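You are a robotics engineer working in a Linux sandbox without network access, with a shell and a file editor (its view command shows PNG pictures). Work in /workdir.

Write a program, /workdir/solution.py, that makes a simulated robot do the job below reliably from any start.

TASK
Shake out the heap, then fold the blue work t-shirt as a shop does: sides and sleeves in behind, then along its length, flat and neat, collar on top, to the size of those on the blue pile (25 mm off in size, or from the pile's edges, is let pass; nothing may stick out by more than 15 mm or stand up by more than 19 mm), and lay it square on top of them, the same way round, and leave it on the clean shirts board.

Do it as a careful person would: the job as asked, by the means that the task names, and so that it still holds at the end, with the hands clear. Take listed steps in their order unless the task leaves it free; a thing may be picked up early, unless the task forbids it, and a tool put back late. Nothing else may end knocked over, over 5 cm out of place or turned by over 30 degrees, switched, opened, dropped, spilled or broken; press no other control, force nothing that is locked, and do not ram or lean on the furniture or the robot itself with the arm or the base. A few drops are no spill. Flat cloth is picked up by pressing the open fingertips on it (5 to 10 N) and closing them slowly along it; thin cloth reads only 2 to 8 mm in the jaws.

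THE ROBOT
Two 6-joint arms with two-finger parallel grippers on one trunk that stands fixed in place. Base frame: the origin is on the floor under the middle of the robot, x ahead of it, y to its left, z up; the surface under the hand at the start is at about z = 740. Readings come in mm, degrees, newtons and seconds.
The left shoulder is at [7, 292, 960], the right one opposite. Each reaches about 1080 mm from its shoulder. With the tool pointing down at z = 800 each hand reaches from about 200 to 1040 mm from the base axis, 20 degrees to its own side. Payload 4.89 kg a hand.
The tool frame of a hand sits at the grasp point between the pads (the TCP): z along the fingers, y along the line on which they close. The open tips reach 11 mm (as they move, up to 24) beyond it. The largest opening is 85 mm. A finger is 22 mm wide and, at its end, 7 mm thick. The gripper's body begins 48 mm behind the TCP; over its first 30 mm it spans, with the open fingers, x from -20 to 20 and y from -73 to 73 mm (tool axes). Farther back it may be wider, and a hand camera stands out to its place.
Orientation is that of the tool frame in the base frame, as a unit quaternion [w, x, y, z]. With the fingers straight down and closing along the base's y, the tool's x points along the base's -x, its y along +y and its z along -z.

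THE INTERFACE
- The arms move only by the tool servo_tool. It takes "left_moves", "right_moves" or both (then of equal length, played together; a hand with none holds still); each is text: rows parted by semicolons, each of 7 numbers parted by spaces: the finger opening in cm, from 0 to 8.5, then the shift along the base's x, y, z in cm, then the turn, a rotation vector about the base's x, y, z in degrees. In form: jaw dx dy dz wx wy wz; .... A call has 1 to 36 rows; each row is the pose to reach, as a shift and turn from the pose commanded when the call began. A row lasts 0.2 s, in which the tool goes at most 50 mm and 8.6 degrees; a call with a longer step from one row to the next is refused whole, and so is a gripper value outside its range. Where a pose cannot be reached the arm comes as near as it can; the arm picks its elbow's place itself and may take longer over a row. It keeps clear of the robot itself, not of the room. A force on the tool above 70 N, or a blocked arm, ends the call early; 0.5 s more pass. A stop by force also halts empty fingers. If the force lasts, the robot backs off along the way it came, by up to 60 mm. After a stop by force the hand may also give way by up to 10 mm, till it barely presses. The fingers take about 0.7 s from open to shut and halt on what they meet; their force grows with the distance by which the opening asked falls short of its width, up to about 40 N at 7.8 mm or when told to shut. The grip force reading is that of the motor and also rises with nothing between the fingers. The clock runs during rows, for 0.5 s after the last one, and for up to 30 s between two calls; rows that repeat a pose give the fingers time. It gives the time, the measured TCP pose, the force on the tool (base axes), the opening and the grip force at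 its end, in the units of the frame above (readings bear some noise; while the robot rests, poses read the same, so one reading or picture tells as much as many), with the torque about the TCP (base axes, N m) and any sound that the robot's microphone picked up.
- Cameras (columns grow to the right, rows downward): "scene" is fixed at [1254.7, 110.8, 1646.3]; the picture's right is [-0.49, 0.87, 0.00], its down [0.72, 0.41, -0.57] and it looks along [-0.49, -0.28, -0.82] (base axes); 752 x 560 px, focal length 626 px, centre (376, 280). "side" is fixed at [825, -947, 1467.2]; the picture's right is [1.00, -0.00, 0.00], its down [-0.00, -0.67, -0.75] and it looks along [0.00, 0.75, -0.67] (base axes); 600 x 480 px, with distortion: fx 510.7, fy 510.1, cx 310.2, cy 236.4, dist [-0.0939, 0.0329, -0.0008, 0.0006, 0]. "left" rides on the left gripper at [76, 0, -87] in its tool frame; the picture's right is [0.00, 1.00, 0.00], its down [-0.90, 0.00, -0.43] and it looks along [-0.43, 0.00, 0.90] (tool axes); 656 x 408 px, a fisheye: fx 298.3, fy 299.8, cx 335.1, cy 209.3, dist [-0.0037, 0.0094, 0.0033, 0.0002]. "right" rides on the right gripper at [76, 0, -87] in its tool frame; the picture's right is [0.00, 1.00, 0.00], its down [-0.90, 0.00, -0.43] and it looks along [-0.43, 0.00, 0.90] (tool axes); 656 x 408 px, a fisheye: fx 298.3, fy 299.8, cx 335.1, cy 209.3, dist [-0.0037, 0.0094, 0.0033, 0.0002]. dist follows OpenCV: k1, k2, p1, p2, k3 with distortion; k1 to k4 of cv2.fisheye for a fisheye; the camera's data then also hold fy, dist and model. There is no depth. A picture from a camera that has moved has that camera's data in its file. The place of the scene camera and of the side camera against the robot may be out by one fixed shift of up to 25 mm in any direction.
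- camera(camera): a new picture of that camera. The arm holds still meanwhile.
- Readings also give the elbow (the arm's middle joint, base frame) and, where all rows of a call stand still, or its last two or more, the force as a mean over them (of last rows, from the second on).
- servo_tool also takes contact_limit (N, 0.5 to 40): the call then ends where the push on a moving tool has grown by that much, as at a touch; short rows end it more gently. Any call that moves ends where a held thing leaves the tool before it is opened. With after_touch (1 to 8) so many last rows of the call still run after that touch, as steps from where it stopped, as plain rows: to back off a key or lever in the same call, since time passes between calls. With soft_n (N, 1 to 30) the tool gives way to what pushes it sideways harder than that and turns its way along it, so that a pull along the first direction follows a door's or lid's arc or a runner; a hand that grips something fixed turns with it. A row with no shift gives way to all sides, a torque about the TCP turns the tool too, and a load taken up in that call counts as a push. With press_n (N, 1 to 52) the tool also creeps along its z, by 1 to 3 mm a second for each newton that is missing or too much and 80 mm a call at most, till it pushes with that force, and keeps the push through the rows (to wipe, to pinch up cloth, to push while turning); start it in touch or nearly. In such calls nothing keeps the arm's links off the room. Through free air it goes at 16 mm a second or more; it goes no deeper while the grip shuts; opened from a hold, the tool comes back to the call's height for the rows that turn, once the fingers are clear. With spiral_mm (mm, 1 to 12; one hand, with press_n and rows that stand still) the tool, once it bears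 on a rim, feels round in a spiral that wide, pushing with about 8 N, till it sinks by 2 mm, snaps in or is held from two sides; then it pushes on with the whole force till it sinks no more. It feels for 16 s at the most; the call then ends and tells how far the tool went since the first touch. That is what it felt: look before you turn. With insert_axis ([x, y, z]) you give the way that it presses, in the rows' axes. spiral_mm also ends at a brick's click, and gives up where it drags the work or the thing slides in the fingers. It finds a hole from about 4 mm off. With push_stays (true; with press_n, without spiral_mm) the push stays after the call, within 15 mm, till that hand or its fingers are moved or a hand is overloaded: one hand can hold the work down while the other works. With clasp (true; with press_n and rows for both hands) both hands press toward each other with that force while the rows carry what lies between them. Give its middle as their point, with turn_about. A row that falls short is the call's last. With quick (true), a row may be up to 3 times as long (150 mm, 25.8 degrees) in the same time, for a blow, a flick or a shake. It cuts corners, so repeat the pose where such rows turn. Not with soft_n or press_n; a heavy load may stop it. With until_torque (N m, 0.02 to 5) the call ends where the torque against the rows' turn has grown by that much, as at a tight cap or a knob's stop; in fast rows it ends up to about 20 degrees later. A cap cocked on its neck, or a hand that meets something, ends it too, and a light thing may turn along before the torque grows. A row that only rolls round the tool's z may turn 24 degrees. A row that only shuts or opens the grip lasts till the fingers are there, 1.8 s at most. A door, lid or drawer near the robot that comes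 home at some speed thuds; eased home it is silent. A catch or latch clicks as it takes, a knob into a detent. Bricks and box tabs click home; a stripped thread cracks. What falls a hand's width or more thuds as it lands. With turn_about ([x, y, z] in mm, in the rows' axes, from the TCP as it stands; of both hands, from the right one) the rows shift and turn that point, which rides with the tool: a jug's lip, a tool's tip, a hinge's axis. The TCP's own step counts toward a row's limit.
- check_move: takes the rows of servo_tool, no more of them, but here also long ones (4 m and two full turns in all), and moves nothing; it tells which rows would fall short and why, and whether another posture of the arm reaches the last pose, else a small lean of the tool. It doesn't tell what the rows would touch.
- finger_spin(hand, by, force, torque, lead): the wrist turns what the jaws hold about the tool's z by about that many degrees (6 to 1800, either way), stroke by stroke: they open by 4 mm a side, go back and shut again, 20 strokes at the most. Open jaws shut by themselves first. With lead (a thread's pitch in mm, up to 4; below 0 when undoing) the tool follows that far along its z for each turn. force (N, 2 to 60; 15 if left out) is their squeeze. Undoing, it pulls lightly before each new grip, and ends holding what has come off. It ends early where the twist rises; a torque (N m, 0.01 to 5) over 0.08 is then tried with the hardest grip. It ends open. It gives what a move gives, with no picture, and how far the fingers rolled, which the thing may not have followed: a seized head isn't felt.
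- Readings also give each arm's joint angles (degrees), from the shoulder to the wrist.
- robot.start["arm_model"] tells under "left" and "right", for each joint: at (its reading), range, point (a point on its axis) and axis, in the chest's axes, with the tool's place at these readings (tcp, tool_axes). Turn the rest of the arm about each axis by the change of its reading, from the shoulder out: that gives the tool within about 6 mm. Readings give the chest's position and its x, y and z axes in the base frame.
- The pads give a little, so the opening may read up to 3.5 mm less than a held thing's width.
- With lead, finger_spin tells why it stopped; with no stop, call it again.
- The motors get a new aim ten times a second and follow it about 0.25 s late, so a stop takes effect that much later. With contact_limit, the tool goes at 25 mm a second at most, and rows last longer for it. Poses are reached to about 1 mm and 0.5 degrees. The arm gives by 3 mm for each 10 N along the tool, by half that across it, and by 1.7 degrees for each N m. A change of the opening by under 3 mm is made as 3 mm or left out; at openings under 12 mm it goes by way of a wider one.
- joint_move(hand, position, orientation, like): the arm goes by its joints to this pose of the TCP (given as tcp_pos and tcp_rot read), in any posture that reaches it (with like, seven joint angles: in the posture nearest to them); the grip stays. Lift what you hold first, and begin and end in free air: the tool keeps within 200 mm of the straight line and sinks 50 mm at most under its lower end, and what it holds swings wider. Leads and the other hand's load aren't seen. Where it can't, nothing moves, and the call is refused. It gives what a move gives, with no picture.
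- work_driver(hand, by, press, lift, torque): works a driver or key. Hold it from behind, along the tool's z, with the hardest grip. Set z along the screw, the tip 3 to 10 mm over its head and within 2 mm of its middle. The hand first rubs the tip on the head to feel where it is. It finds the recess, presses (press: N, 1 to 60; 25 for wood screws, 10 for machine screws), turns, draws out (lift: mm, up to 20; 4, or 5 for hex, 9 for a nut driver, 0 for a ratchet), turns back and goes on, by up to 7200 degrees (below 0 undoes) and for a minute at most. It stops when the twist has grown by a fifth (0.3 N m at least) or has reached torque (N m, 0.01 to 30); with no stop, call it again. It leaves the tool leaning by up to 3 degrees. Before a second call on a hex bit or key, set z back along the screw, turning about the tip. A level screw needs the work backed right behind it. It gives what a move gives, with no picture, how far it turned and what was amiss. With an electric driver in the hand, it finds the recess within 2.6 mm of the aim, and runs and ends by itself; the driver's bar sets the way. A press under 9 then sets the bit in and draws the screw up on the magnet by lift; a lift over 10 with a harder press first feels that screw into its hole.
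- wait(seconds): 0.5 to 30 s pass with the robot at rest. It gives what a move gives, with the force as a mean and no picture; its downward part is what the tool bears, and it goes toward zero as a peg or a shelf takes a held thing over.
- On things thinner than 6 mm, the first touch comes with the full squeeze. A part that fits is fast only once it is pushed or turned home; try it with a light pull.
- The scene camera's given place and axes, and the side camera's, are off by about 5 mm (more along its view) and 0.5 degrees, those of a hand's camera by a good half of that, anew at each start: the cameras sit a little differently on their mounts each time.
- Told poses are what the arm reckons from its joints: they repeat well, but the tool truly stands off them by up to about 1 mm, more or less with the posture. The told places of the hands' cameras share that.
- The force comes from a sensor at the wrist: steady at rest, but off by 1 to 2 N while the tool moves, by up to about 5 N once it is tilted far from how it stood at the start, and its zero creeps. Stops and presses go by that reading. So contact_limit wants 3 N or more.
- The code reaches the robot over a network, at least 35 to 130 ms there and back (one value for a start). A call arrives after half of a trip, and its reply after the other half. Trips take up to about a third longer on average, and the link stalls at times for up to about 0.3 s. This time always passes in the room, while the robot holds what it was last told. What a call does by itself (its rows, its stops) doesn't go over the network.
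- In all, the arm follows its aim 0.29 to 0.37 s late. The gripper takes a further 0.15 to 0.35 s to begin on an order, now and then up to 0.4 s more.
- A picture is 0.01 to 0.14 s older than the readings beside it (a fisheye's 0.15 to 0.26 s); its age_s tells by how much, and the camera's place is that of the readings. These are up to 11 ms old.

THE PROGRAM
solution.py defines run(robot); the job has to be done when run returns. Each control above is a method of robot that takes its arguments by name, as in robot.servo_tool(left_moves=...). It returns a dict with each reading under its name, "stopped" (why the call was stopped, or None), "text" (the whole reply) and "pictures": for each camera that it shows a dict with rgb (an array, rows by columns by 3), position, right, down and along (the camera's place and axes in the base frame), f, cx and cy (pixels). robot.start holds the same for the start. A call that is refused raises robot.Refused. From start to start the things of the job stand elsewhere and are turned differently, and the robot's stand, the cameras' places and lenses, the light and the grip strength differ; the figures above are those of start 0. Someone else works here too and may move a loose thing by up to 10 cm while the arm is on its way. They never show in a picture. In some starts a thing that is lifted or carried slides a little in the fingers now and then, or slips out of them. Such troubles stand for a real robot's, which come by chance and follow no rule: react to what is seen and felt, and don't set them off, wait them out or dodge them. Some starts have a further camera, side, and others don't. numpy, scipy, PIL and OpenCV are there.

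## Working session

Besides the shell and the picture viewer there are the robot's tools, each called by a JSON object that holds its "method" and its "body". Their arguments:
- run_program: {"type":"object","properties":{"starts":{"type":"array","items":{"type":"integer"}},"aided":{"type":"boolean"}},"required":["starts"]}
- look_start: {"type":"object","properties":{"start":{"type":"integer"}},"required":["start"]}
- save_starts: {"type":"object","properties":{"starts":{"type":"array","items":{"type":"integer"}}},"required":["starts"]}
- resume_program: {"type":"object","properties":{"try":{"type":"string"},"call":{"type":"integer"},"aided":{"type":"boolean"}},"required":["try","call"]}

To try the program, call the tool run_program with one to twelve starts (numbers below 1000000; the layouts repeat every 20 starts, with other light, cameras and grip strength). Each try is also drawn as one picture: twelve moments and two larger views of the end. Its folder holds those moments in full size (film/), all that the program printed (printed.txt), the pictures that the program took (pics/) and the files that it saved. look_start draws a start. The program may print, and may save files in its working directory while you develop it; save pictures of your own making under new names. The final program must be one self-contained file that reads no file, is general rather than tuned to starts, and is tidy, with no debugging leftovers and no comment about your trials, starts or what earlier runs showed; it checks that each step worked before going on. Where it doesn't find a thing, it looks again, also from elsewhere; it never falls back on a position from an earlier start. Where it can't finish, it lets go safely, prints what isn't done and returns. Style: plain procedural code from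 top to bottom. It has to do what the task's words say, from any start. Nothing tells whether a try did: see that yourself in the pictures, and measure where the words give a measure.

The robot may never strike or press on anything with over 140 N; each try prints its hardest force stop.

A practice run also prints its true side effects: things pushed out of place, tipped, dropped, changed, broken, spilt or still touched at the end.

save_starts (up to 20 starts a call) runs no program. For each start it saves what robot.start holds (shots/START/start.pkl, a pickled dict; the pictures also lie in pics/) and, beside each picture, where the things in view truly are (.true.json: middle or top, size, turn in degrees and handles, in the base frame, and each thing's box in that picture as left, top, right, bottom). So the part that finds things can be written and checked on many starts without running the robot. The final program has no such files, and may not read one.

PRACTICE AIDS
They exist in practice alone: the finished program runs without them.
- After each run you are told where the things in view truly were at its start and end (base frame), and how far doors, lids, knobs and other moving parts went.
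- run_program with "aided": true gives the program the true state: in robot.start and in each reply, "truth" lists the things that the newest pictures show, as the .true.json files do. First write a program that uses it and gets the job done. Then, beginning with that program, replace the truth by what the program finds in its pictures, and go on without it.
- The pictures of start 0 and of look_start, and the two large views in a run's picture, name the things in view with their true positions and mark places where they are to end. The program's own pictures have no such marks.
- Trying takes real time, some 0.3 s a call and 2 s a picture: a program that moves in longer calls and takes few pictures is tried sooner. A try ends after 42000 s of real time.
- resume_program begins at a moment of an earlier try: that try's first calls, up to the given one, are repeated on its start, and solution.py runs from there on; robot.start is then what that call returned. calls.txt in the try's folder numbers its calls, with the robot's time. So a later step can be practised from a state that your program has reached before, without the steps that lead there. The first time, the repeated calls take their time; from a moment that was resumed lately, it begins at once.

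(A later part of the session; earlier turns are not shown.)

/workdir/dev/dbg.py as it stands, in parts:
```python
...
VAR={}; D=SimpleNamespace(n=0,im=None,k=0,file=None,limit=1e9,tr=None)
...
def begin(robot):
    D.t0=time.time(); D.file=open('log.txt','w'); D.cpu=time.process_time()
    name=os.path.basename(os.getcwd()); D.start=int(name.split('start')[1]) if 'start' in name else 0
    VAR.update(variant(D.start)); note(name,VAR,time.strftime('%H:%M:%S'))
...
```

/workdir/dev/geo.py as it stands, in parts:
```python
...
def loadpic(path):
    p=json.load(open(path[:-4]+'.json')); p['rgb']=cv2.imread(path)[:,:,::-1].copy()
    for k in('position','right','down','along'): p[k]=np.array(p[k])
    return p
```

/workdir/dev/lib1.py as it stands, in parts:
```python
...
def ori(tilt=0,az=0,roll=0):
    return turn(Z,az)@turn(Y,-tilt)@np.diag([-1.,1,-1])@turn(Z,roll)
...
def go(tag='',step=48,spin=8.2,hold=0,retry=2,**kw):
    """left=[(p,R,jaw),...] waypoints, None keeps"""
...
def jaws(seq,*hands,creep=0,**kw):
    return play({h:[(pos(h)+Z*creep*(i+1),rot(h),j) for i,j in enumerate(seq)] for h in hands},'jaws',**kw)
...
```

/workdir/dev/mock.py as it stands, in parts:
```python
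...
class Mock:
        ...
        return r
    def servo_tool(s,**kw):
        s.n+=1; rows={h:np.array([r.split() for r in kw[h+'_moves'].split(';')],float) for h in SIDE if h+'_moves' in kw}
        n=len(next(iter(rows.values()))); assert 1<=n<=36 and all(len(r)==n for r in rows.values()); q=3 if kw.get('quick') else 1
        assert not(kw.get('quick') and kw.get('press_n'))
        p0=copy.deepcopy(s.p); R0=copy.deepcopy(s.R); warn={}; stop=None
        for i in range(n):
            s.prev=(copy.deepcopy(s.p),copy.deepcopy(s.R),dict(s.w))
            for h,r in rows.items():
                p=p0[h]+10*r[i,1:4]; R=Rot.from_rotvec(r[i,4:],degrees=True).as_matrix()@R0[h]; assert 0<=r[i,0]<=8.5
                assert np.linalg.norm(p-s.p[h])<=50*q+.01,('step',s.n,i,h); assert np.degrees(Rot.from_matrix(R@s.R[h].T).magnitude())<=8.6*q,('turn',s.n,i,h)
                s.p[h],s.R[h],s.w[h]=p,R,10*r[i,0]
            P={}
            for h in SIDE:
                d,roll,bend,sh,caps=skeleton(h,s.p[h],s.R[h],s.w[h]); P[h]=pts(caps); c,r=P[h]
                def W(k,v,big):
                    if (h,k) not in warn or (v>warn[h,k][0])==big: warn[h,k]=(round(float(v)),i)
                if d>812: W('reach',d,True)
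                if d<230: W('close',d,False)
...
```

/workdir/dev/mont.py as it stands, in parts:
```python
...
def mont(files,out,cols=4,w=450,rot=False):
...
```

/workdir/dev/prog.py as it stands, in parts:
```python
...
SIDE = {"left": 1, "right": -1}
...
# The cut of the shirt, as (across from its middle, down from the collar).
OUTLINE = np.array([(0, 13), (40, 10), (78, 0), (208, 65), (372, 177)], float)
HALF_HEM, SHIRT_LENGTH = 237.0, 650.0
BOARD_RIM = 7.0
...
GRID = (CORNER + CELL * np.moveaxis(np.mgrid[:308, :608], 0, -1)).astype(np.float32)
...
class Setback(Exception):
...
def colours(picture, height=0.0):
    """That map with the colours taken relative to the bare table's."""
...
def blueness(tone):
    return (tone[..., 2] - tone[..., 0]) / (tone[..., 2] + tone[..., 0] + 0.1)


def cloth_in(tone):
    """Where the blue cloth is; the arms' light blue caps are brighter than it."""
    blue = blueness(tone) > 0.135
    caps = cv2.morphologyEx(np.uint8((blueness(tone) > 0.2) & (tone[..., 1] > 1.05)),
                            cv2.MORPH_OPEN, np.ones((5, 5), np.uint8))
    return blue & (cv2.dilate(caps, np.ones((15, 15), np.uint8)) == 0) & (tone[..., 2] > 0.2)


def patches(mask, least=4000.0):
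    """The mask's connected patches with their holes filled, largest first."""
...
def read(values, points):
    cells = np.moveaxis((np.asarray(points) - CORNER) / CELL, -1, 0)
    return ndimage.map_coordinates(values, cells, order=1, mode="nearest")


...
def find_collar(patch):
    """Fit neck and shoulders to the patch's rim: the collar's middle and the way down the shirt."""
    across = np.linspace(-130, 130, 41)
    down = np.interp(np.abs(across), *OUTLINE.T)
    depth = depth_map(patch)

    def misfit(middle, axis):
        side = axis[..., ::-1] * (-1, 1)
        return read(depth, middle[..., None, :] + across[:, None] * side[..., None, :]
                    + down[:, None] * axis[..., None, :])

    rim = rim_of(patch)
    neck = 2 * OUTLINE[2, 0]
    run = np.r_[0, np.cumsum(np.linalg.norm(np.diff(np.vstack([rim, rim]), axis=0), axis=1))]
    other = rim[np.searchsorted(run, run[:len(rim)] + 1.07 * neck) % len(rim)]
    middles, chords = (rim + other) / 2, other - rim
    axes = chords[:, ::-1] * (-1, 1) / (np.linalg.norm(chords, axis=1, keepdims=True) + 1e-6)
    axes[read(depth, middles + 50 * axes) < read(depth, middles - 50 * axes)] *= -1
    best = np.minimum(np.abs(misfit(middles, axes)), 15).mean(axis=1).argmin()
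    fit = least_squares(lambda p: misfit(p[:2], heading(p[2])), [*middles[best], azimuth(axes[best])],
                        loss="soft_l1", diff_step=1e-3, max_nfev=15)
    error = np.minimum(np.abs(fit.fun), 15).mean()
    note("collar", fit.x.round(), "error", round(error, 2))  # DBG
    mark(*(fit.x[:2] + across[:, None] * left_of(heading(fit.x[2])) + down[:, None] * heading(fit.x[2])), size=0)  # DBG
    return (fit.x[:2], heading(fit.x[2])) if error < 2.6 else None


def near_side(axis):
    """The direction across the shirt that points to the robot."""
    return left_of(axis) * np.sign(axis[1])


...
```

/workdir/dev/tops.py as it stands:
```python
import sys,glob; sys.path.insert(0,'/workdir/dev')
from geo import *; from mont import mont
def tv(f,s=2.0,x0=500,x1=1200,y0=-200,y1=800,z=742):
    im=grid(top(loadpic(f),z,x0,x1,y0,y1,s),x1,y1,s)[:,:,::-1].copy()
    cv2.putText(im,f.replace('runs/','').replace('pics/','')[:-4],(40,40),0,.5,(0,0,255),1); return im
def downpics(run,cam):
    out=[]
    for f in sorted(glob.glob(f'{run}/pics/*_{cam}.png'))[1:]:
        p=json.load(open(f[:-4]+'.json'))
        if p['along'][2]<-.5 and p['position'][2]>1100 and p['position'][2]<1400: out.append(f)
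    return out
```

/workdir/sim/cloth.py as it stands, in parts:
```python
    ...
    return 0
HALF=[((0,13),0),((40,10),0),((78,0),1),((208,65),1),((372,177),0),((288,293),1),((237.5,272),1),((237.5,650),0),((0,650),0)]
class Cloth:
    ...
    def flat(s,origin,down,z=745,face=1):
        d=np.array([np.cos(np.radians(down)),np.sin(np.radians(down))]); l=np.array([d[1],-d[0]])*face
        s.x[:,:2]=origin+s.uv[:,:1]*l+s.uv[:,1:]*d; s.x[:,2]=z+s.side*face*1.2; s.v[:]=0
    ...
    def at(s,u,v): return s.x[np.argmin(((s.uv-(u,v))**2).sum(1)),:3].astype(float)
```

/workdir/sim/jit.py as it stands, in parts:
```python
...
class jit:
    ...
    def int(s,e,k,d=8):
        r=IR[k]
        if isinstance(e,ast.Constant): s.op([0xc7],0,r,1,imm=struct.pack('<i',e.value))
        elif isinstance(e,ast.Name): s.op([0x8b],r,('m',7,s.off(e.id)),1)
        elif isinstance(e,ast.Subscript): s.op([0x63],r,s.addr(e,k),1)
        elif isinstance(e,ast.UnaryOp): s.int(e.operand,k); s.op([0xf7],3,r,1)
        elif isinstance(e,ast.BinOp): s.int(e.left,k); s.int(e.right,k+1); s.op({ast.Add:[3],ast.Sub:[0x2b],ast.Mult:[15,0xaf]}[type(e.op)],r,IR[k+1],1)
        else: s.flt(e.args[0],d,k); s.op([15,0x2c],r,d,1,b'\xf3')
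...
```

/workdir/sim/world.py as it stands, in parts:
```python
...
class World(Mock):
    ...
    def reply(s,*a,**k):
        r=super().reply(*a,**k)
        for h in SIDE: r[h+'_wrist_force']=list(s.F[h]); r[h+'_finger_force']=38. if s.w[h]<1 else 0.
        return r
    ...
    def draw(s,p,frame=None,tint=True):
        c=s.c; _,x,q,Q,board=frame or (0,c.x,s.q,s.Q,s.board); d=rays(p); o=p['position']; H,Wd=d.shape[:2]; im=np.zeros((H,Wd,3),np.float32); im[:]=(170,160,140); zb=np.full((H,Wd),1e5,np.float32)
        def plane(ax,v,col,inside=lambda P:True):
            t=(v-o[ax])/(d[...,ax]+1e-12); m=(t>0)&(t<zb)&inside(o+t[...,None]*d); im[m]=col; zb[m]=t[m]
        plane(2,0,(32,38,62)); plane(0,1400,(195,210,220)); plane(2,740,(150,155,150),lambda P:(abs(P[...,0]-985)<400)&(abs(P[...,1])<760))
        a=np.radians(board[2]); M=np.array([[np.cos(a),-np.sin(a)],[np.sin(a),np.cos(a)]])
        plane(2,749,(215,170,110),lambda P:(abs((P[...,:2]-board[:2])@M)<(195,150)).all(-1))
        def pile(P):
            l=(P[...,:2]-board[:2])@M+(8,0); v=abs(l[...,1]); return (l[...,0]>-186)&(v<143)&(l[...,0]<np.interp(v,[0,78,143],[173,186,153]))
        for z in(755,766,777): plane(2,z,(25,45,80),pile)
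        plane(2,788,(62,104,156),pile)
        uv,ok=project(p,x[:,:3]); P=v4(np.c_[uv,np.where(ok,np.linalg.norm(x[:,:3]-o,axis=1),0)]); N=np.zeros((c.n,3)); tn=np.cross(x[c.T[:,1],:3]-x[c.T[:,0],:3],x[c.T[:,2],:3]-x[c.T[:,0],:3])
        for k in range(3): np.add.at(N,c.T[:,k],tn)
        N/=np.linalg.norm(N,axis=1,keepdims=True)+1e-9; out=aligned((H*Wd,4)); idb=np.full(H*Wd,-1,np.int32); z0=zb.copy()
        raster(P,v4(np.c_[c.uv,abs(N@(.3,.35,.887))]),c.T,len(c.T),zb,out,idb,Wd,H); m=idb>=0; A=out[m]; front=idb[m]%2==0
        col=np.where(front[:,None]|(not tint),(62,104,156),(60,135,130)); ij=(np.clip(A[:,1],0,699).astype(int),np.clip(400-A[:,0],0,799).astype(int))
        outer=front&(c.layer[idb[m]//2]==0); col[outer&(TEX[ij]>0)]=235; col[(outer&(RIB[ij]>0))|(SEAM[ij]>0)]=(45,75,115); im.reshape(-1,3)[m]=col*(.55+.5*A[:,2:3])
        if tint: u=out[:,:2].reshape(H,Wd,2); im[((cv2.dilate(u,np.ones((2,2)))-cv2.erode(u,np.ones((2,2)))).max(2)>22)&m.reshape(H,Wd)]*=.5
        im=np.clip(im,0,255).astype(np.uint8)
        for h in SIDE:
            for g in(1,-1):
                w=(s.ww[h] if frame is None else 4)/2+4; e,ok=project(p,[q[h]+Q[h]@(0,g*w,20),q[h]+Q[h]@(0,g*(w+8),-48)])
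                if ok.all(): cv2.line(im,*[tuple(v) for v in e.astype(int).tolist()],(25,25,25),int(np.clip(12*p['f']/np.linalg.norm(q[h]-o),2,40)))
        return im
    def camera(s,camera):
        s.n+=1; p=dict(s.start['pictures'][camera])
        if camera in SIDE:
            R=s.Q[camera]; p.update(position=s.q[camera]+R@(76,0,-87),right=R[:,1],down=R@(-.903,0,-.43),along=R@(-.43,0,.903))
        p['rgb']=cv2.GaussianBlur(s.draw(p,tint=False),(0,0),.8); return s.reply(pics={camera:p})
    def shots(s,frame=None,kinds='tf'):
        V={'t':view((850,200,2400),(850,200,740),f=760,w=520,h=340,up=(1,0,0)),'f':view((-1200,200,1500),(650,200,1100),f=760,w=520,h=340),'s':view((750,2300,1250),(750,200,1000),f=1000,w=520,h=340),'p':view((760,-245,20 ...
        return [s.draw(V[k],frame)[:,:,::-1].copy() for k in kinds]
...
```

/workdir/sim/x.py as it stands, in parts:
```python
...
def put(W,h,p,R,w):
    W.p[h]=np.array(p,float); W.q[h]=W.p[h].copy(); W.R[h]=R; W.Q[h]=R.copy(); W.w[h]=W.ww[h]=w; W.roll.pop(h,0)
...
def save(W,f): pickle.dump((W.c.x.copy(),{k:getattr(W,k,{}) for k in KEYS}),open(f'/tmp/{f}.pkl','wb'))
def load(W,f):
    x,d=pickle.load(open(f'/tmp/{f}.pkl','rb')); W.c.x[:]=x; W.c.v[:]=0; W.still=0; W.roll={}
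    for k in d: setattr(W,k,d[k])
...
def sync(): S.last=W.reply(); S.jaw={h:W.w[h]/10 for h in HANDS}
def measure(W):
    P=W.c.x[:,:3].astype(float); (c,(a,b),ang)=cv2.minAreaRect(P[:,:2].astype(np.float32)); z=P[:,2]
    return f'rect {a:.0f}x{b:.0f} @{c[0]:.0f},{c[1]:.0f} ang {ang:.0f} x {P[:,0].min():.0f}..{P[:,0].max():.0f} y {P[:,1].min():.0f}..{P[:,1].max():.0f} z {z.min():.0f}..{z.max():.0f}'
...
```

View /workdir/v/m.png

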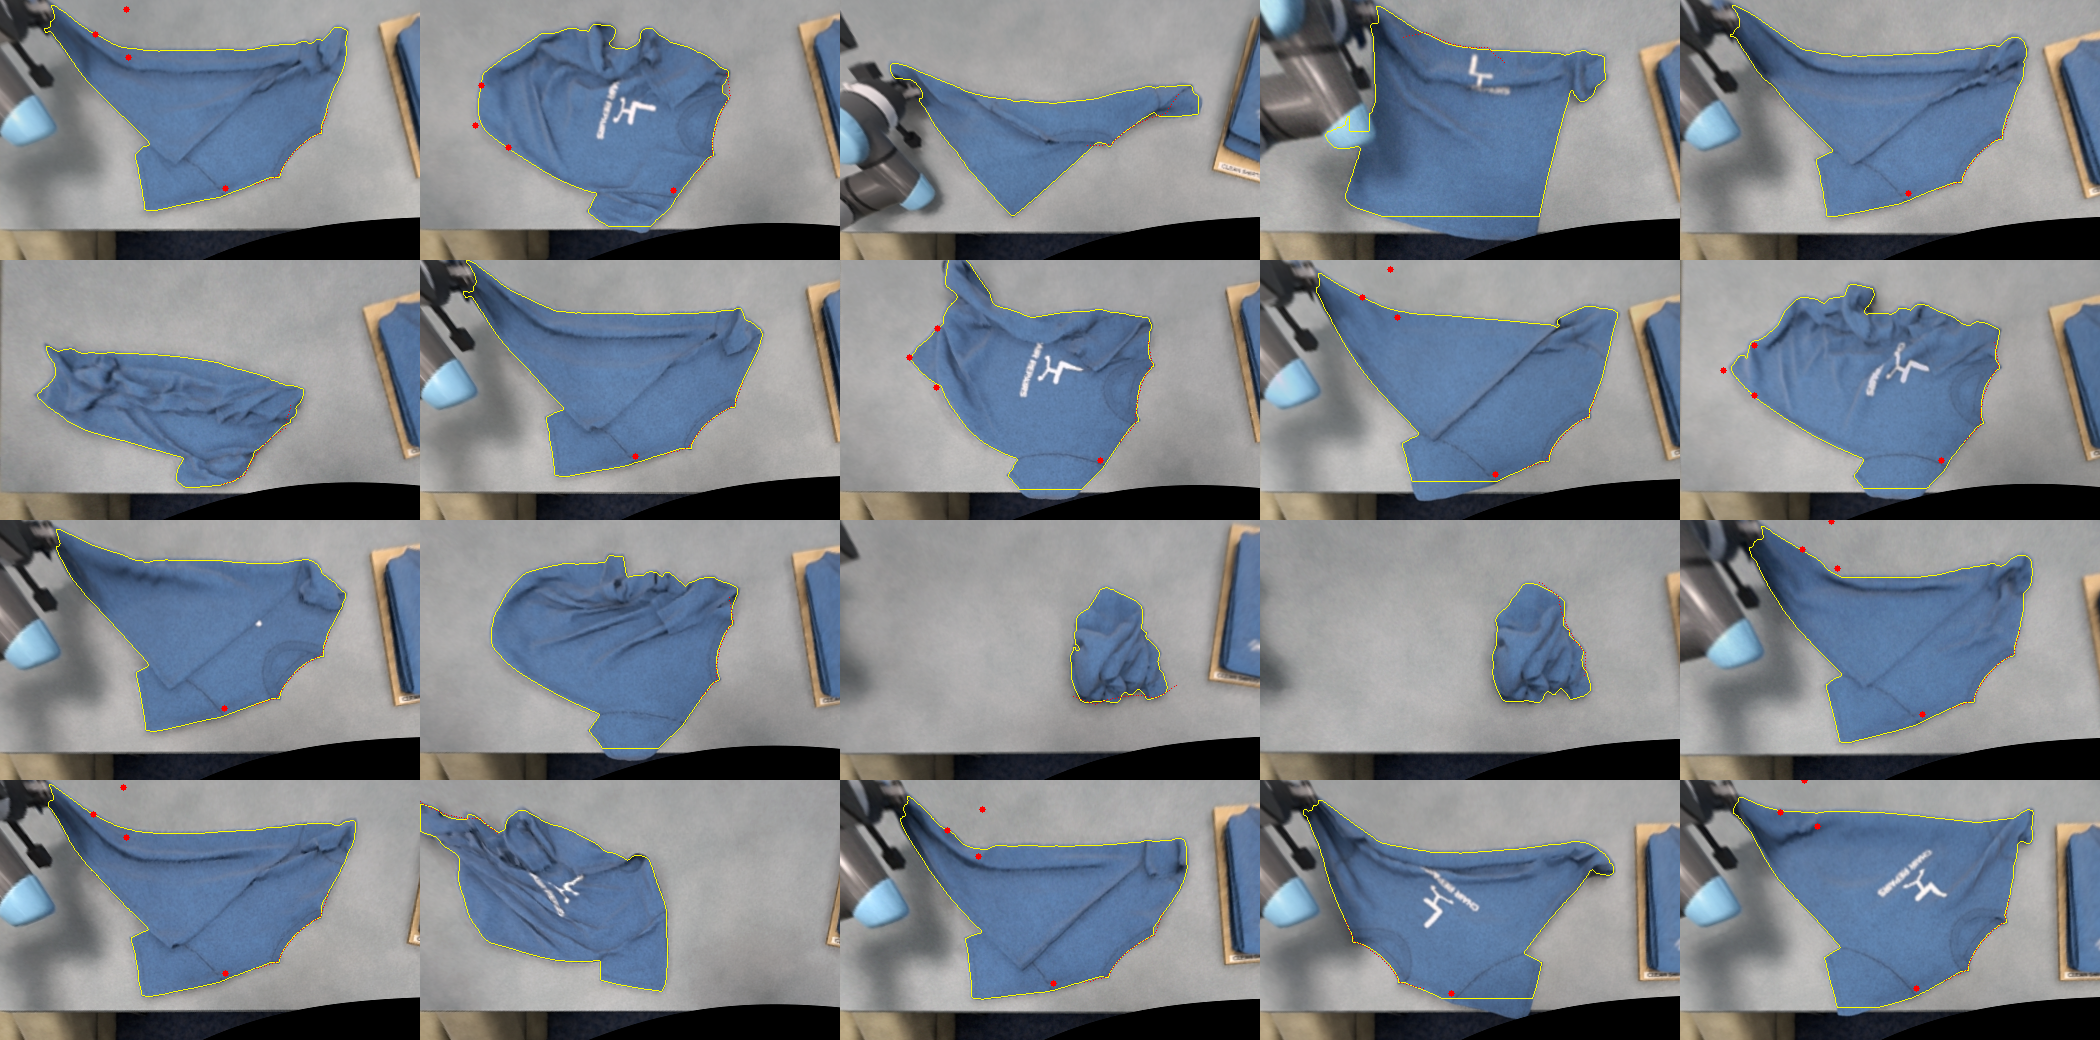

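```bash
cd /workdir; cat > /tmp/v2.py <<'E'
import sys,glob,os,time; sys.path.insert(0,'/workdir/dev')
from tops import *
exec(open('/workdir/dev/prog.py').read()); exec(open('/workdir/dev/dbg.py').read())
D.file=open('/dev/null','w'); os.chdir('/tmp/w'); R=[]; U=np.arange(-120,381,10.)
for k,n in [(0,38),(3,37),(4,37),(5,38),(6,37),(8,76),(9,37),(10,38),(11,71),(11,37)]:
    tone=colours(loadpic(f'/workdir/runs/006_start{k}/pics/{n:03d}_right.png')); p=patches(cloth_in(tone)&(GRID[...,0]>600)&(GRID[...,1]>-140))[0]
    m,a=find_collar(p); v=np.arange(-30,220,.5); b=blueness(tone)
    R.append([v[(read(b,m+u*near_side(a)+v[:,None]*a)>.135).argmax()] for u in U])
print(np.c_[U,np.median(R,0),np.std(R,0).round(1),np.interp(abs(U),*OUTLINE.T).round(1)].tolist())
E
python3 /tmp/v2.py
```

```text
[[-120.0, 22.75, 1.7, 21.0], [-110.0, 17.75, 2.0, 16.0], [-100.0, 13.25, 1.8, 11.0], [-90.0, 7.25, 2.5, 6.0], [-80.0, -2.5, 3.0, 1.0], [-70.0, 0.0, 2.1, 2.1], [-60.0, 4.5, 1.1, 4.7], [-50.0, 7.0, 1.0, 7.4], [-40.0, 9.0, 1.2, 10.0], [-30.0, 10.75, 1.2, 10.8], [-20.0, 11.75, 1.3, 11.5], [-10.0, 12.75, 1.2, 12.2], [0.0, 13.25, 1.0, 13.0], [10.0, 13.0, 1.0, 12.2], [20.0, 12.25, 0.8, 11.5], [30.0, 11.0, 1.0, 10.8], [40.0, 9.25, 0.8, 10.0], [50.0, 7.0, 1.0, 7.4], [60.0, 4.0, 1.2, 4.7], [70.0, -2.25, 2.1, 2.1], [80.0, -2.25, 2.0, 1.0], [90.0, 8.0, 1.6, 6.0], [100.0, 13.5, 1.4, 11.0], [110.0, 18.0, 1.7, 16.0], [120.0, 22.5, 1.9, 21.0], [130.0, 26.75, 2.1, 26.0], [140.0, 31.5, 2.5, 31.0], [150.0, 35.75, 3.1, 36.0], [160.0, 40.5, 21.3, 41.0], [170.0, 45.0, 22.6, 46.0], [180.0, 50.0, 31.2, 51.0], [190.0, 52.75, 37.2, 56.0], [200.0, 57.0, 41.9, 61.0], [210.0, 61.5, 42.5, 66.4], [220.0, 31.25, 45.7, 73.2], [230.0, 7.25, 48.1, 80.0], [240.0, -29.75, 43.8, 86.9], [250.0, -28.75, 15.6, 93.7], [260.0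, -26.5, 17.3, 100.5], [270.0, -29.25, 21.0, 107.3], [280.0, -23.75, 21.0, 114.2], [290.0, -18.25, 24.1, 121.0], [300.0, -13.75, 24.6, 127.8], [310.0, -10.25, 29.4, 134.7], [320.0, -4.25, 31.0, 141.5], [330.0, -2.75, 34.7, 148.3], [340.0, 0.0, 37.4, 155.1], [350.0, 4.25, 40.9, 162.0], [360.0, 9.0, 42.8, 168.8], [370.0, 14.5, 45.1, 175.6], [380.0, 10.5, 34.2, 177.0]]
```

```bash
cd /workdir; python3 - <<'E'
import re
p=open('dev/prog.py').read()
p=p.replace("OUTLINE = np.array([(0, 13), (40, 10), (78, 0), (208, 65), (372, 177)], float)\nHALF_HEM, SHIRT_LENGTH = 237.0, 650.0",
"OUTLINE = np.array([(0, 13), (25, 11.5), (45, 8), (60, 4), (75, -5), (90, 8), (110, 18), (210, 62)])\nNECK, HALF_HEM, SHIRT_LENGTH = 150.0, 237.0, 650.0")
p=p.replace("    neck = 2 * OUTLINE[2, 0]\n","").replace("1.07 * neck","1.09 * NECK")
p=p.replace("    best = np.minimum(np.abs(misfit(middles, axes))","    middles += 4 * axes\n    best = np.minimum(np.abs(misfit(middles, axes))")
open('dev/prog.py','w').write(p)
w=open('sim/world.py').read()
w=w.replace("(62,104,156)","(84,116,150)").replace("im[:]=(170,160,140)","im[:]=(170,160,140)")
w=w.replace("    def camera(s,camera):","""    def servo_tool(s,**kw):
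        if not kw.get('clasp'): return super().servo_tool(**kw)
        r=np.array([r.split() for r in kw['left_moves'].split(';')],float); piv=s.p['right']+kw['turn_about']; a=np.radians(s.board[2]); l=np.array([-np.sin(a),np.cos(a),0])
        p0={h:s.p[h]-l*((s.p[h]+24*s.R[h][:,2]-[*s.board[:2],0])@l-SIDE[h]*161) for h in SIDE}; print('clasp gaps',[round(float((s.p[h]-p0[h])@l*SIDE[h]),1) for h in SIDE]); out={}
        for h in SIDE: out[h+'_moves']='; '.join(' '.join(map(str,(0,*(piv+10*q[1:4]+Rot.from_rotvec(q[4:],degrees=True).apply(p0[h]-piv)-s.p[h])/10,*q[4:]))) for q in r)
        on=np.median(s.c.x[:,2])>775; st=s.step; s.step=lambda *a:None; Mock.servo_tool(s,**out); del s.step; s.q=copy.deepcopy(s.p); s.Q=copy.deepcopy(s.R)
        M=Rot.from_rotvec(r[-1,4:],degrees=True); s.board=[*(piv+10*r[-1,1:4]+M.apply([*s.board[:2],piv[2]]-piv))[:2],s.board[2]+r[-1,6]]
        if on: s.c.x[:,:3]=piv+10*r[-1,1:4]+M.apply(s.c.x[:,:3]-piv)
        return s.reply()
    def camera(s,camera):""")
open('sim/world.py','w').write(w)
E
sed -i 's/HALF=\[((0,13),0),((40,10),0),((78,0),1),((208,65),1)/HALF=[((0,13),0),((45,8),0),((75,-4),1),((92,9),1),((208,62),1)/' sim/cloth.py
cat > /tmp/heap.py <<'E'
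exec(open('/workdir/sim/x.py').read()); exec(open('/workdir/dev/lib1.py').read())
for NL in (1,):
  for seed in range(4):
    W=World(12,layers=NL); begin(W); rs=np.random.RandomState(seed); W.c.flat((980,-100),90,face=1 if seed%2 else -1); p=W.c.at(rs.uniform(-150,150),rs.uniform(250,550))
    put(W,'left',(p[0],p[1],764),ori(0,0),30); sync(); jaws([0,0,0],'left')
    go(step=70,retry=0,left=[((800,200,1300),),((810,60,1350),)],hold=6); go(step=30,retry=0,left=[((830,80,1100),),((790,40,950),),((820,40,830),)]); jaws([8]*6,'left')
    np.save(f'/workdir/sim/heap{NL}_{seed}.npy',W.c.x); print(measure(W))
E
time python3 /tmp/heap.py
cat > sim/whole.py <<'E'
"""whole.py layout heap [layers] [VAR dict]: run the development build in my stand-in"""
import sys,os,time; sys.path[:0]=['/workdir/sim','/workdir/dev']
from world import World; from mont import mont; import numpy as np, glob
k,hp=int(sys.argv[1]),int(sys.argv[2]); NL=int(sys.argv[3]) if len(sys.argv)>3 else 1; d=f'/tmp/w/{hp}_start{k}'; os.system(f'rm -rf {d}'); os.makedirs(d); os.chdir(d)
W=World(k,layers=NL); W.c.x[:]=np.load(f'/workdir/sim/heap{NL}_{hp}.npy')
G={}; exec(open('/workdir/dev/prog.py').read()+open('/workdir/dev/dbg.py').read(),G)
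var=eval(sys.argv[4]) if len(sys.argv)>4 else {}; G['variant']=lambda k:{'limit':300,**var}
def peek(*c):
    import cv2; G['D'].k+=1; cv2.imwrite(f"map{G['D'].k:02d}_{G['D'].n:03d}.png",np.hstack([i[:308,108:412] for i in W.shots(kinds='fs')]))
G['peek']=peek; G['run'](W)
P=W.c.x[:,:3].astype(float); a=np.radians(W.board[2]); l=(P[:,:2]-W.board[:2])@np.array([[np.cos(a),-np.sin(a)],[np.sin(a),np.cos(a)]])+(8,0)
print('t',round(W.t),'board',np.round(W.board),'along',l[:,0].min().round(),l[:,0].max().round(),'across',l[:,1].min().round(),l[:,1].max().round(),'top',P[:,2].max().round())
mont(sorted(glob.glob('map*.png')),f'/workdir/v/m{hp}.png',5,400)
E
python3 /tmp/v1.py | grep collar\ \\[ | cut -c1-60 | paste - - -; time python3 sim/whole.py 12 0; cut -c1-230 /tmp/w/0_start12/log.txt
```

```text
WARN call 2 of 18 rows {('left', 'reach'): (959, 11)} {'left': [810.0, 60.0, 1350.0]}
WARN call 3 of 20 rows {('left', 'reach'): (942, 0)} {'left': [820.0, 40.0, 830.0]}
rect 304x237 @858,96 ang 21 x 720..1017 y -18..253 z 741..859
WARN call 2 of 18 rows {('left', 'reach'): (959, 11)} {'left': [810.0, 60.0, 1350.0]}
WARN call 3 of 20 rows {('left', 'reach'): (942, 0)} {'left': [820.0, 40.0, 830.0]}
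rect 230x272 @804,3 ang 87 x 667..944 y -115..113 z 741..875
WARN call 1 of 3 rows {('left', 'reach'): (861, 2)} {'left': [991.0, 150.0, 764.0]}
WARN call 2 of 18 rows {('left', 'reach'): (959, 11)} {'left': [810.0, 60.0, 1350.0]}
WARN call 3 of 20 rows {('left', 'reach'): (942, 0)} {'left': [820.0, 40.0, 830.0]}
rect 265x224 @804,61 ang 50 x 701..945 y -87..169 z 741..889
WARN call 1 of 3 rows {('left', 'reach'): (836, 0)} {'left': [1002.0, 359.0, 764.0]}
WARN call 2 of 18 rows {('left', 'reach'): (959, 11)} {'left': [810.0, 60.0, 1350.0]}
WARN call 3 of 20 rows {('left', 'reach'): (942, 0)} {'left': [820.0, 40.0, 830.0]}
rect 246x311 @763,-2 ang 89 x 608..919 y -126..120 z 741..854
      collar [788.  10.  46.] error 0.66	      collar [859.   6.  73.] error 1.98	      collar [851.  16.  32.] error 5.08
      collar [ 900.  493. -106.] error 6.48	      collar [775.   6.  47.] error 0.84	      collar [694.  97.  49.] error 4.34
      collar [758.  29.  43.] error 0.77	      collar [843.  -3.  75.] error 1.51	      collar [729. -11.  47.] error 1.17
      collar [836. -16.  73.] error 1.79	      collar [784.  10.  45.] error 0.78	      collar [847.  -3.  75.] error 2.71
      collar [899. -17. 116.] error 4.19	      collar [913. -20. 116.] error 3.57	      collar [781. -24.  48.] error 0.81
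      collar [776.  11.  46.] error 0.74	      collar [1005.  274.  158.] error 5.03	      collar [734.  32.  41.] error 1.24
      collar [720. 465. -42.] error 2.03	      collar [759.  -5.  52.] error 0.82	
Traceback (most recent call last):
  File "<string>", line 815, in run
  File "<string>", line 770, in run
  File "<string>", line 604, in shake_out
  File "<string>", line 234, in pinch
  File "<string>", line 228, in pinch_spot
Setback: the cloth lies out of reach

t 97 board [ 923. -447.    9.] along -16.0 243.0 across 333.0 969.0 top 818.0
      0_start12 {'limit': 300} 08:54:24
  1 [    7s t=2.1] survey>move {'quick': True} l:[560,480,440,0,20,0] F[0.0,0.0,0.0] w85.0 g0 r:[560,-150,460,0,18,0] F[0.0,0.0,0.0] w85.0 g0
  2 [    7s t=2.1] survey photo right l:[560,480,440,0,20,0] F[0.0,0.0,0.0] w85.0 g0 r:[560,-150,460,0,18,0] F[0.0,0.0,0.0] w85.0 g0
         T [[812,167,780],[871,133,752],[939,17,755],[756,108,769],[830,69,748]] 0 858
      collar [1160. -456. -173.] error 7.16
  3 [    7s t=4.2] measure_pile>over_pile>move {'quick': True} l:[560,480,440,0,20,0] F[0.0,0.0,0.0] w85.0 g0 r:[781,-462,400,90,0,0] F[0.0,0.0,0.0] w85.0 g0
  4 [    8s t=4.2] measure_pile>over_pile photo right l:[560,480,440,0,20,0] F[0.0,0.0,0.0] w85.0 g0 r:[781,-462,400,90,0,0] F[0.0,0.0,0.0] w85.0 g0
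         T [[812,167,780],[871,133,752],[939,17,755],[756,108,769],[830,69,748]] 0 858
  5 [    8s t=5.5] measure_pile>over_pile>move {'quick': True} l:[560,480,440,0,20,0] F[0.0,0.0,0.0] w85.0 g0 r:[900,-462,400,90,10,-1] F[0.0,0.0,0.0] w85.0 g0
  6 [    8s t=5.5] measure_pile>over_pile photo right l:[560,480,440,0,20,0] F[0.0,0.0,0.0] w85.0 g0 r:[900,-462,400,90,10,-1] F[0.0,0.0,0.0] w85.0 g0
         T [[812,167,780],[871,133,752],[939,17,755],[756,108,769],[830,69,748]] 0 858
      pile 40.0 [ 916.6 -446.4] 9.1 379 292
      pile 40.0 [ 915.1 -446.3] 9.0 379 291
      pile 47.176676535803715 [ 914.8 -448. ] 9.0 373 288
      pile 47.176676535803715 [ 914.4 -447.6] 9.0 373 287
      pile 48.66164586896281 [ 914.1 -448. ] 8.9 372 286
      edge 585.0 top 48.66164586896281 clear -256.33706059213193
  7 [    8s t=8.4] shake_out>grab_heap>move {'quick': True} l:[955,155,75,-16,6,-2] F[0.0,0.0,0.0] w40.0 g0 r:[605,-380,440,0,20,0] F[0.0,0.0,0.0] w85.0 g0
  8 [    8s t=10.1] shake_out>grab_heap>work_jaws  l:[955,155,75,-16,6,-2] F[0.0,0.0,0.0] w0.0 g38 r:[605,-380,440,0,20,0] F[0.0,0.0,0.0] w85.0 g0
  9 [    8s t=12.2] shake_out>grab_heap>move {'quick': True} l:[955,155,35,-16,5,-1] F[0.0,0.0,0.0] w40.0 g0 r:[605,-380,440,0,20,0] F[0.0,0.0,0.0] w85.0 g0
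 10 [   14s t=13.9] shake_out>grab_heap>work_jaws  l:[955,155,35,-16,5,-1] F[-0.0,-0.1,-0.0] w3.0 g38 r:[605,-380,440,0,20,0] F[0.0,0.0,0.0] w85.0 g0
 11 [   22s t=16.6] shake_out>shake_and_take_lowest_with_right>move {'quick': True} l:[675,40,680,-60,26,-16] F[-0.1,-0.1,-1.6] w3.0 g38 r:[605,-380,440,0,20,0] F[0.0,0.0,0.0] w85.0 g0
 12 [   25s t=18.3] shake_out>shake_and_take_lowest_with_right>shake {'quick': True} l:[675,40,680,-60,26,-16] F[0.0,0.1,-1.7] w3.0 g38 r:[605,-380,440,0,20,0] F[0.0,0.0,0.0] w85.0 g0
 13 [   35s t=22.2] shake_out>shake_and_take_lowest_with_right>move {'quick': True} l:[755,500,110,-90,0,0] F[-0.0,-0.5,-0.4] w3.0 g38 r:[605,-380,440,0,20,0] F[0.0,0.0,0.0] w85.0 g0
 14 [   40s t=24.3] shake_and_take_lowest_with_right>see_shirt>move {'quick': True} l:[755,500,110,-90,0,0] F[-0.1,-0.4,-0.4] w3.0 g38 r:[605,0,440,0,20,0] F[0.0,0.0,0.0] w85.0 g0
 15 [   40s t=24.3] shake_out>shake_and_take_lowest_with_right>see_shirt photo right l:[755,500,110,-90,0,0] F[-0.1,-0.4,-0.4] w3.0 g38 r:[605,0,440,0,20,0] F[0.0,0.0,0.0] w85.0 g0
         T [[730,366,741],[794,519,741],[675,155,740],[607,10,740],[736,-6,751]] 0 882
 16 [   46s t=26.6] shake_and_take_lowest_with_right>pinch>move {'quick': True} l:[755,500,110,-90,0,0] F[-0.0,-0.4,-0.4] w3.0 g38 r:[667,7,1,79,0,0] F[0.0,0.0,0.0] w50.0 g0
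 17 [   53s t=29.7] shake_and_take_lowest_with_right>pinch>work_jaws {'press_n': 7} l:[755,500,110,-90,0,0] F[-0.1,-0.4,-0.4] w3.0 g38 r:[667,7,1,79,0,0] F[0.0,0.1,-0.1] w3.0 g38
 18 [   56s t=30.6] shake_out>take_lowest_with_left>move  l:[755,500,45,-90,0,0] F[0.2,-0.0,0.4] w3.0 g38 r:[667,7,1,79,0,0] F[0.0,0.1,-0.1] w3.0 g38
 19 [   59s t=31.9] shake_out>take_lowest_with_left>let_go  l:[755,500,90,-90,0,0] F[0.0,-0.0,0.0] w60.0 g0 r:[667,7,1,79,0,0] F[0.0,0.1,-0.1] w3.0 g38
 20 [   67s t=35.2] shake_out>take_lowest_with_left>move {'quick': True} l:[605,560,440,0,20,0] F[0.0,-0.0,0.0] w85.0 g0 r:[635,40,790,90,39,31] F[0.0,0.1,-1.7] w3.0 g38
 21 [   70s t=36.9] shake_out>take_lowest_with_left>shake {'quick': True} l:[605,560,440,0,20,0] F[0.0,-0.0,0.0] w85.0 g0 r:[635,40,790,90,39,31] F[-0.0,-0.0,-1.7] w3.0 g38
 22 [   78s t=40.6] shake_out>take_lowest_with_left>move  l:[605,560,440,0,20,0] F[0.0,-0.0,0.0] w85.0 g0 r:[715,-190,490,90,0,0] F[0.0,0.0,-1.1] w3.0 g38
 23 [   83s t=42.5] take_lowest_with_left>see_shirt>move {'quick': True} l:[605,230,440,0,20,0] F[0.0,-0.0,0.0] w85.0 g0 r:[715,-190,490,90,0,0] F[0.0,0.0,-1.2] w3.0 g38
 24 [   83s t=42.5] shake_out>take_lowest_with_left>see_shirt photo left l:[605,230,440,0,20,0] F[0.0,-0.0,0.0] w85.0 g0 r:[715,-190,490,90,0,0] F[0.0,0.0,-1.2] w3.0 g38
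         T [[686,-128,765],[698,-76,740],[739,-225,815],[703,-210,1195],[745,-213,1200]] 0 1260
 25 [   89s t=45.0] take_lowest_with_left>pinch>move {'quick': True} l:[677,-85,1,-64,0,0] F[0.0,-0.0,0.0] w50.0 g0 r:[715,-190,490,90,0,0] F[0.0,0.0,-1.2] w3.0 g38
 26 [   96s t=48.1] take_lowest_with_left>pinch>work_jaws {'press_n': 7} l:[677,-85,1,-64,0,0] F[0.2,0.0,0.5] w3.0 g38 r:[715,-190,490,90,0,0] F[0.0,0.0,-1.2] w3.0 g38
      rope 602 span 542
 27 [  104s t=51.4] shake_out>lay_diagonal>move {'quick': True} l:[615,452,540,-90,0,0] F[-0.0,-1.0,-0.9] w3.0 g38 r:[615,-90,540,90,0,0] F[0.0,1.0,-0.8] w3.0 g38
 28 [  108s t=53.1] shake_out>lay_diagonal>shake {'quick': True} l:[615,452,540,-90,0,0] F[-0.0,-0.9,-0.9] w3.0 g38 r:[615,-90,540,90,0,0] F[-0.0,0.8,-0.8] w3.0 g38
 29 [  117s t=56.8] shake_out>lay_diagonal>move  l:[990,452,45,-90,4,0] F[-0.0,-0.6,-0.3] w3.0 g38 r:[990,-90,45,90,16,6] F[-0.0,0.6,-0.3] w3.0 g38
 30 [  123s t=58.1] shake_out>lay_diagonal>let_go  l:[990,452,45,-90,4,0] F[-0.0,-0.4,-0.3] w3.0 g38 r:[978,-94,88,90,16,6] F[-0.0,0.0,-0.0] w40.0 g0
 31 [  132s t=60.6] shake_out>see_shirt>move {'quick': True} l:[990,452,45,-90,4,0] F[-0.1,-0.3,-0.3] w3.0 g38 r:[605,130,440,0,20,0] F[-0.0,0.0,-0.0] w85.0 g0
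 32 [  133s t=60.6] shake_out>see_shirt photo right l:[990,452,45,-90,4,0] F[-0.1,-0.3,-0.3] w3.0 g38 r:[605,130,440,0,20,0] F[-0.0,0.0,-0.0] w85.0 g0
         T [[823,391,740],[979,439,790],[791,158,740],[964,-66,755],[1009,-70,745]] 0 822
      collar [904. 441. -54.] error 4.51
 33 [  141s t=62.9] shake_out>pinch>move {'quick': True} l:[990,452,45,-90,4,0] F[-0.1,-0.3,-0.3] w3.0 g38 r:[809,164,4,-16,14,-4] F[-0.0,0.0,-0.0] w50.0 g0
 34 [  151s t=66.0] shake_out>pinch>work_jaws {'press_n': 7} l:[990,452,45,-90,4,0] F[-0.0,-0.1,-0.2] w3.0 g38 r:[809,164,4,-16,14,-4] F[0.0,0.2,0.1] w3.0 g38
 35 [  153s t=66.7] shake_out>take_lowest_with_left>move  l:[990,452,45,-90,4,0] F[-0.1,-0.3,-0.2] w3.0 g38 r:[809,164,4,-16,14,-4] F[0.0,0.2,0.1] w3.0 g38
 36 [  157s t=68.0] shake_out>take_lowest_with_left>let_go  l:[986,452,90,-90,4,0] F[-0.0,-0.0,-0.0] w60.0 g0 r:[809,164,4,-16,14,-4] F[0.0,0.2,0.1] w3.0 g38
 37 [  168s t=71.7] shake_out>take_lowest_with_left>move {'quick': True} l:[605,560,440,0,20,0] F[-0.0,-0.0,-0.0] w85.0 g0 r:[635,40,790,90,39,31] F[-0.1,-0.0,-1.7] w3.0 g38
 38 [  173s t=73.4] shake_out>take_lowest_with_left>shake {'quick': True} l:[605,560,440,0,20,0] F[-0.0,-0.0,-0.0] w85.0 g0 r:[635,40,790,90,39,31] F[0.0,-0.0,-1.6] w3.0 g38
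 39 [  181s t=77.1] shake_out>take_lowest_with_left>move  l:[605,560,440,0,20,0] F[-0.0,-0.0,-0.0] w85.0 g0 r:[715,-190,490,90,0,0] F[-0.0,0.0,-1.2] w3.0 g38
 40 [  186s t=79.0] take_lowest_with_left>see_shirt>move {'quick': True} l:[605,230,440,0,20,0] F[-0.0,-0.0,-0.0] w85.0 g0 r:[715,-190,490,90,0,0] F[-0.0,-0.0,-1.1] w3.0 g38
 41 [  186s t=79.0] shake_out>take_lowest_with_left>see_shirt photo left l:[605,230,440,0,20,0] F[-0.0,-0.0,-0.0] w85.0 g0 r:[715,-190,490,90,0,0] F[-0.0,-0.0,-1.1] w3.0 g38
         T [[524,-72,608],[653,-156,826],[715,-209,1236],[745,-280,793],[781,-248,905]] 0 1253
 42 [  192s t=81.5] take_lowest_with_left>pinch>move {'quick': True} l:[613,-64,1,-60,0,0] F[-0.0,-0.0,-0.0] w50.0 g0 r:[715,-190,490,90,0,0] F[-0.0,-0.0,-1.1] w3.0 g38
 43 [  199s t=84.6] take_lowest_with_left>pinch>work_jaws {'press_n': 7} l:[613,-64,1,-60,0,0] F[-0.0,-0.0,-0.1] w3.0 g38 r:[715,-190,490,90,0,0] F[-0.0,-0.0,-1.2] w3.0 g38
      rope 652 span 592
 44 [  208s t=87.7] shake_out>lay_diagonal>move {'quick': True} l:[615,502,540,-90,0,0] F[-0.0,-1.0,-1.0] w3.0 g38 r:[615,-90,540,90,0,0] F[-0.0,1.0,-0.7] w3.0 g38
 45 [  213s t=89.4] shake_out>lay_diagonal>shake {'quick': True} l:[615,502,540,-90,0,0] F[0.0,-0.9,-1.0] w3.0 g38 r:[615,-90,540,90,0,0] F[0.0,0.9,-0.7] w3.0 g38
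 46 [  222s t=93.1] shake_out>lay_diagonal>move  l:[990,502,45,-90,5,0] F[-0.1,-0.2,-0.0] w3.0 g38 r:[990,-90,45,90,16,6] F[-0.1,0.3,-0.1] w3.0 g38
 47 [  225s t=94.4] shake_out>lay_diagonal>let_go  l:[990,502,45,-90,5,0] F[-0.1,-0.1,-0.0] w3.0 g38 r:[978,-94,88,90,16,6] F[-0.0,0.0,-0.0] w40.0 g0
 48 [  232s t=96.9] shake_out>see_shirt>move {'quick': True} l:[990,502,45,-90,5,0] F[-0.1,-0.1,-0.0] w3.0 g38 r:[605,130,440,0,20,0] F[-0.0,0.0,-0.0] w85.0 g0
 49 [  233s t=96.9] shake_out>see_shirt photo right l:[990,502,45,-90,5,0] F[-0.1,-0.1,-0.0] w3.0 g38 r:[605,130,440,0,20,0] F[-0.0,0.0,-0.0] w85.0 g0
         T [[916,533,743],[814,298,784],[981,-95,740],[827,282,740],[895,190,741]] 0 817
      collar [866.  75.  30.] error 4.73
      Traceback (most recent call last):
  File "<string>", line 815, in run
  File "<string>", line 770, in run
  File "<string>", line 604, in shake_out
  File "<string>", line 234, in pinch
  File "<string>", line 228, in pinch_spot
Setback: the cloth lies out of reach

      end 08:58:16 cpu 229.5
real	2m24.773s
user	2m22.163s
sys	0m0.117s

real	3m53.795s
user	3m50.253s
sys	0m0.324s
```

View /workdir/v/m0.png

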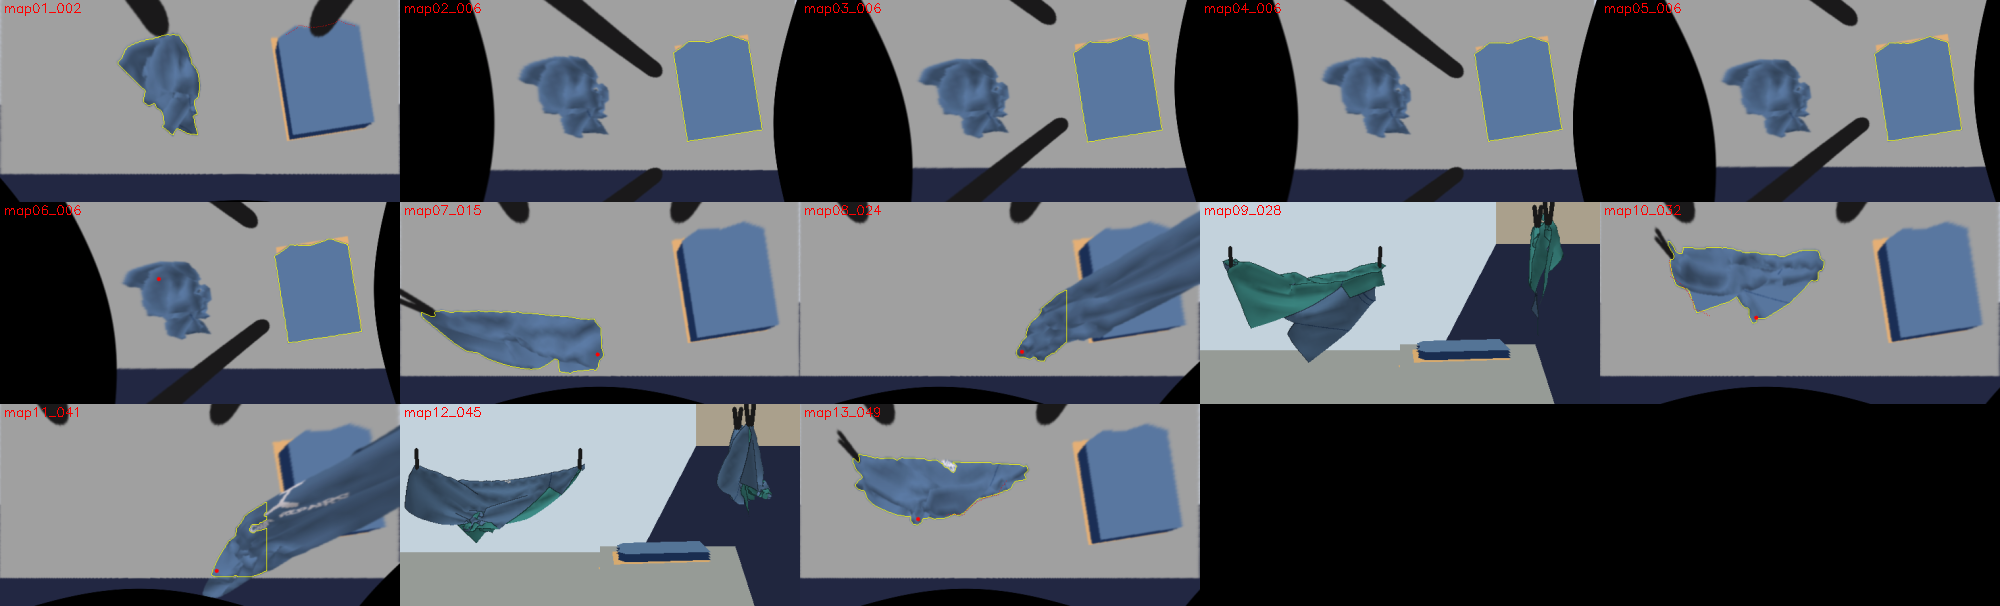

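```bash
cd /workdir; cat > /tmp/v3.py <<'E'
import sys,glob,os,time,re; sys.path.insert(0,'/workdir/dev')
from tops import *
ims=[]
for k in (0,1,2,4,5,6,9,11):
    fs=[f for f in sorted(glob.glob(f'runs/006_start{k}/pics/*.png'))[4:] if 'left' in f or 'right' in f]
    for f in (fs[0],fs[1],fs[2],fs[4],fs[5]):
        im=cv2.imread(f); cv2.putText(im,f[9:],(5,20),0,.6,(0,0,255),2); ims.append(im)
mont(ims,'v/m.png',5,400)
E
python3 /tmp/v3.py
```

```text
(no output)
```

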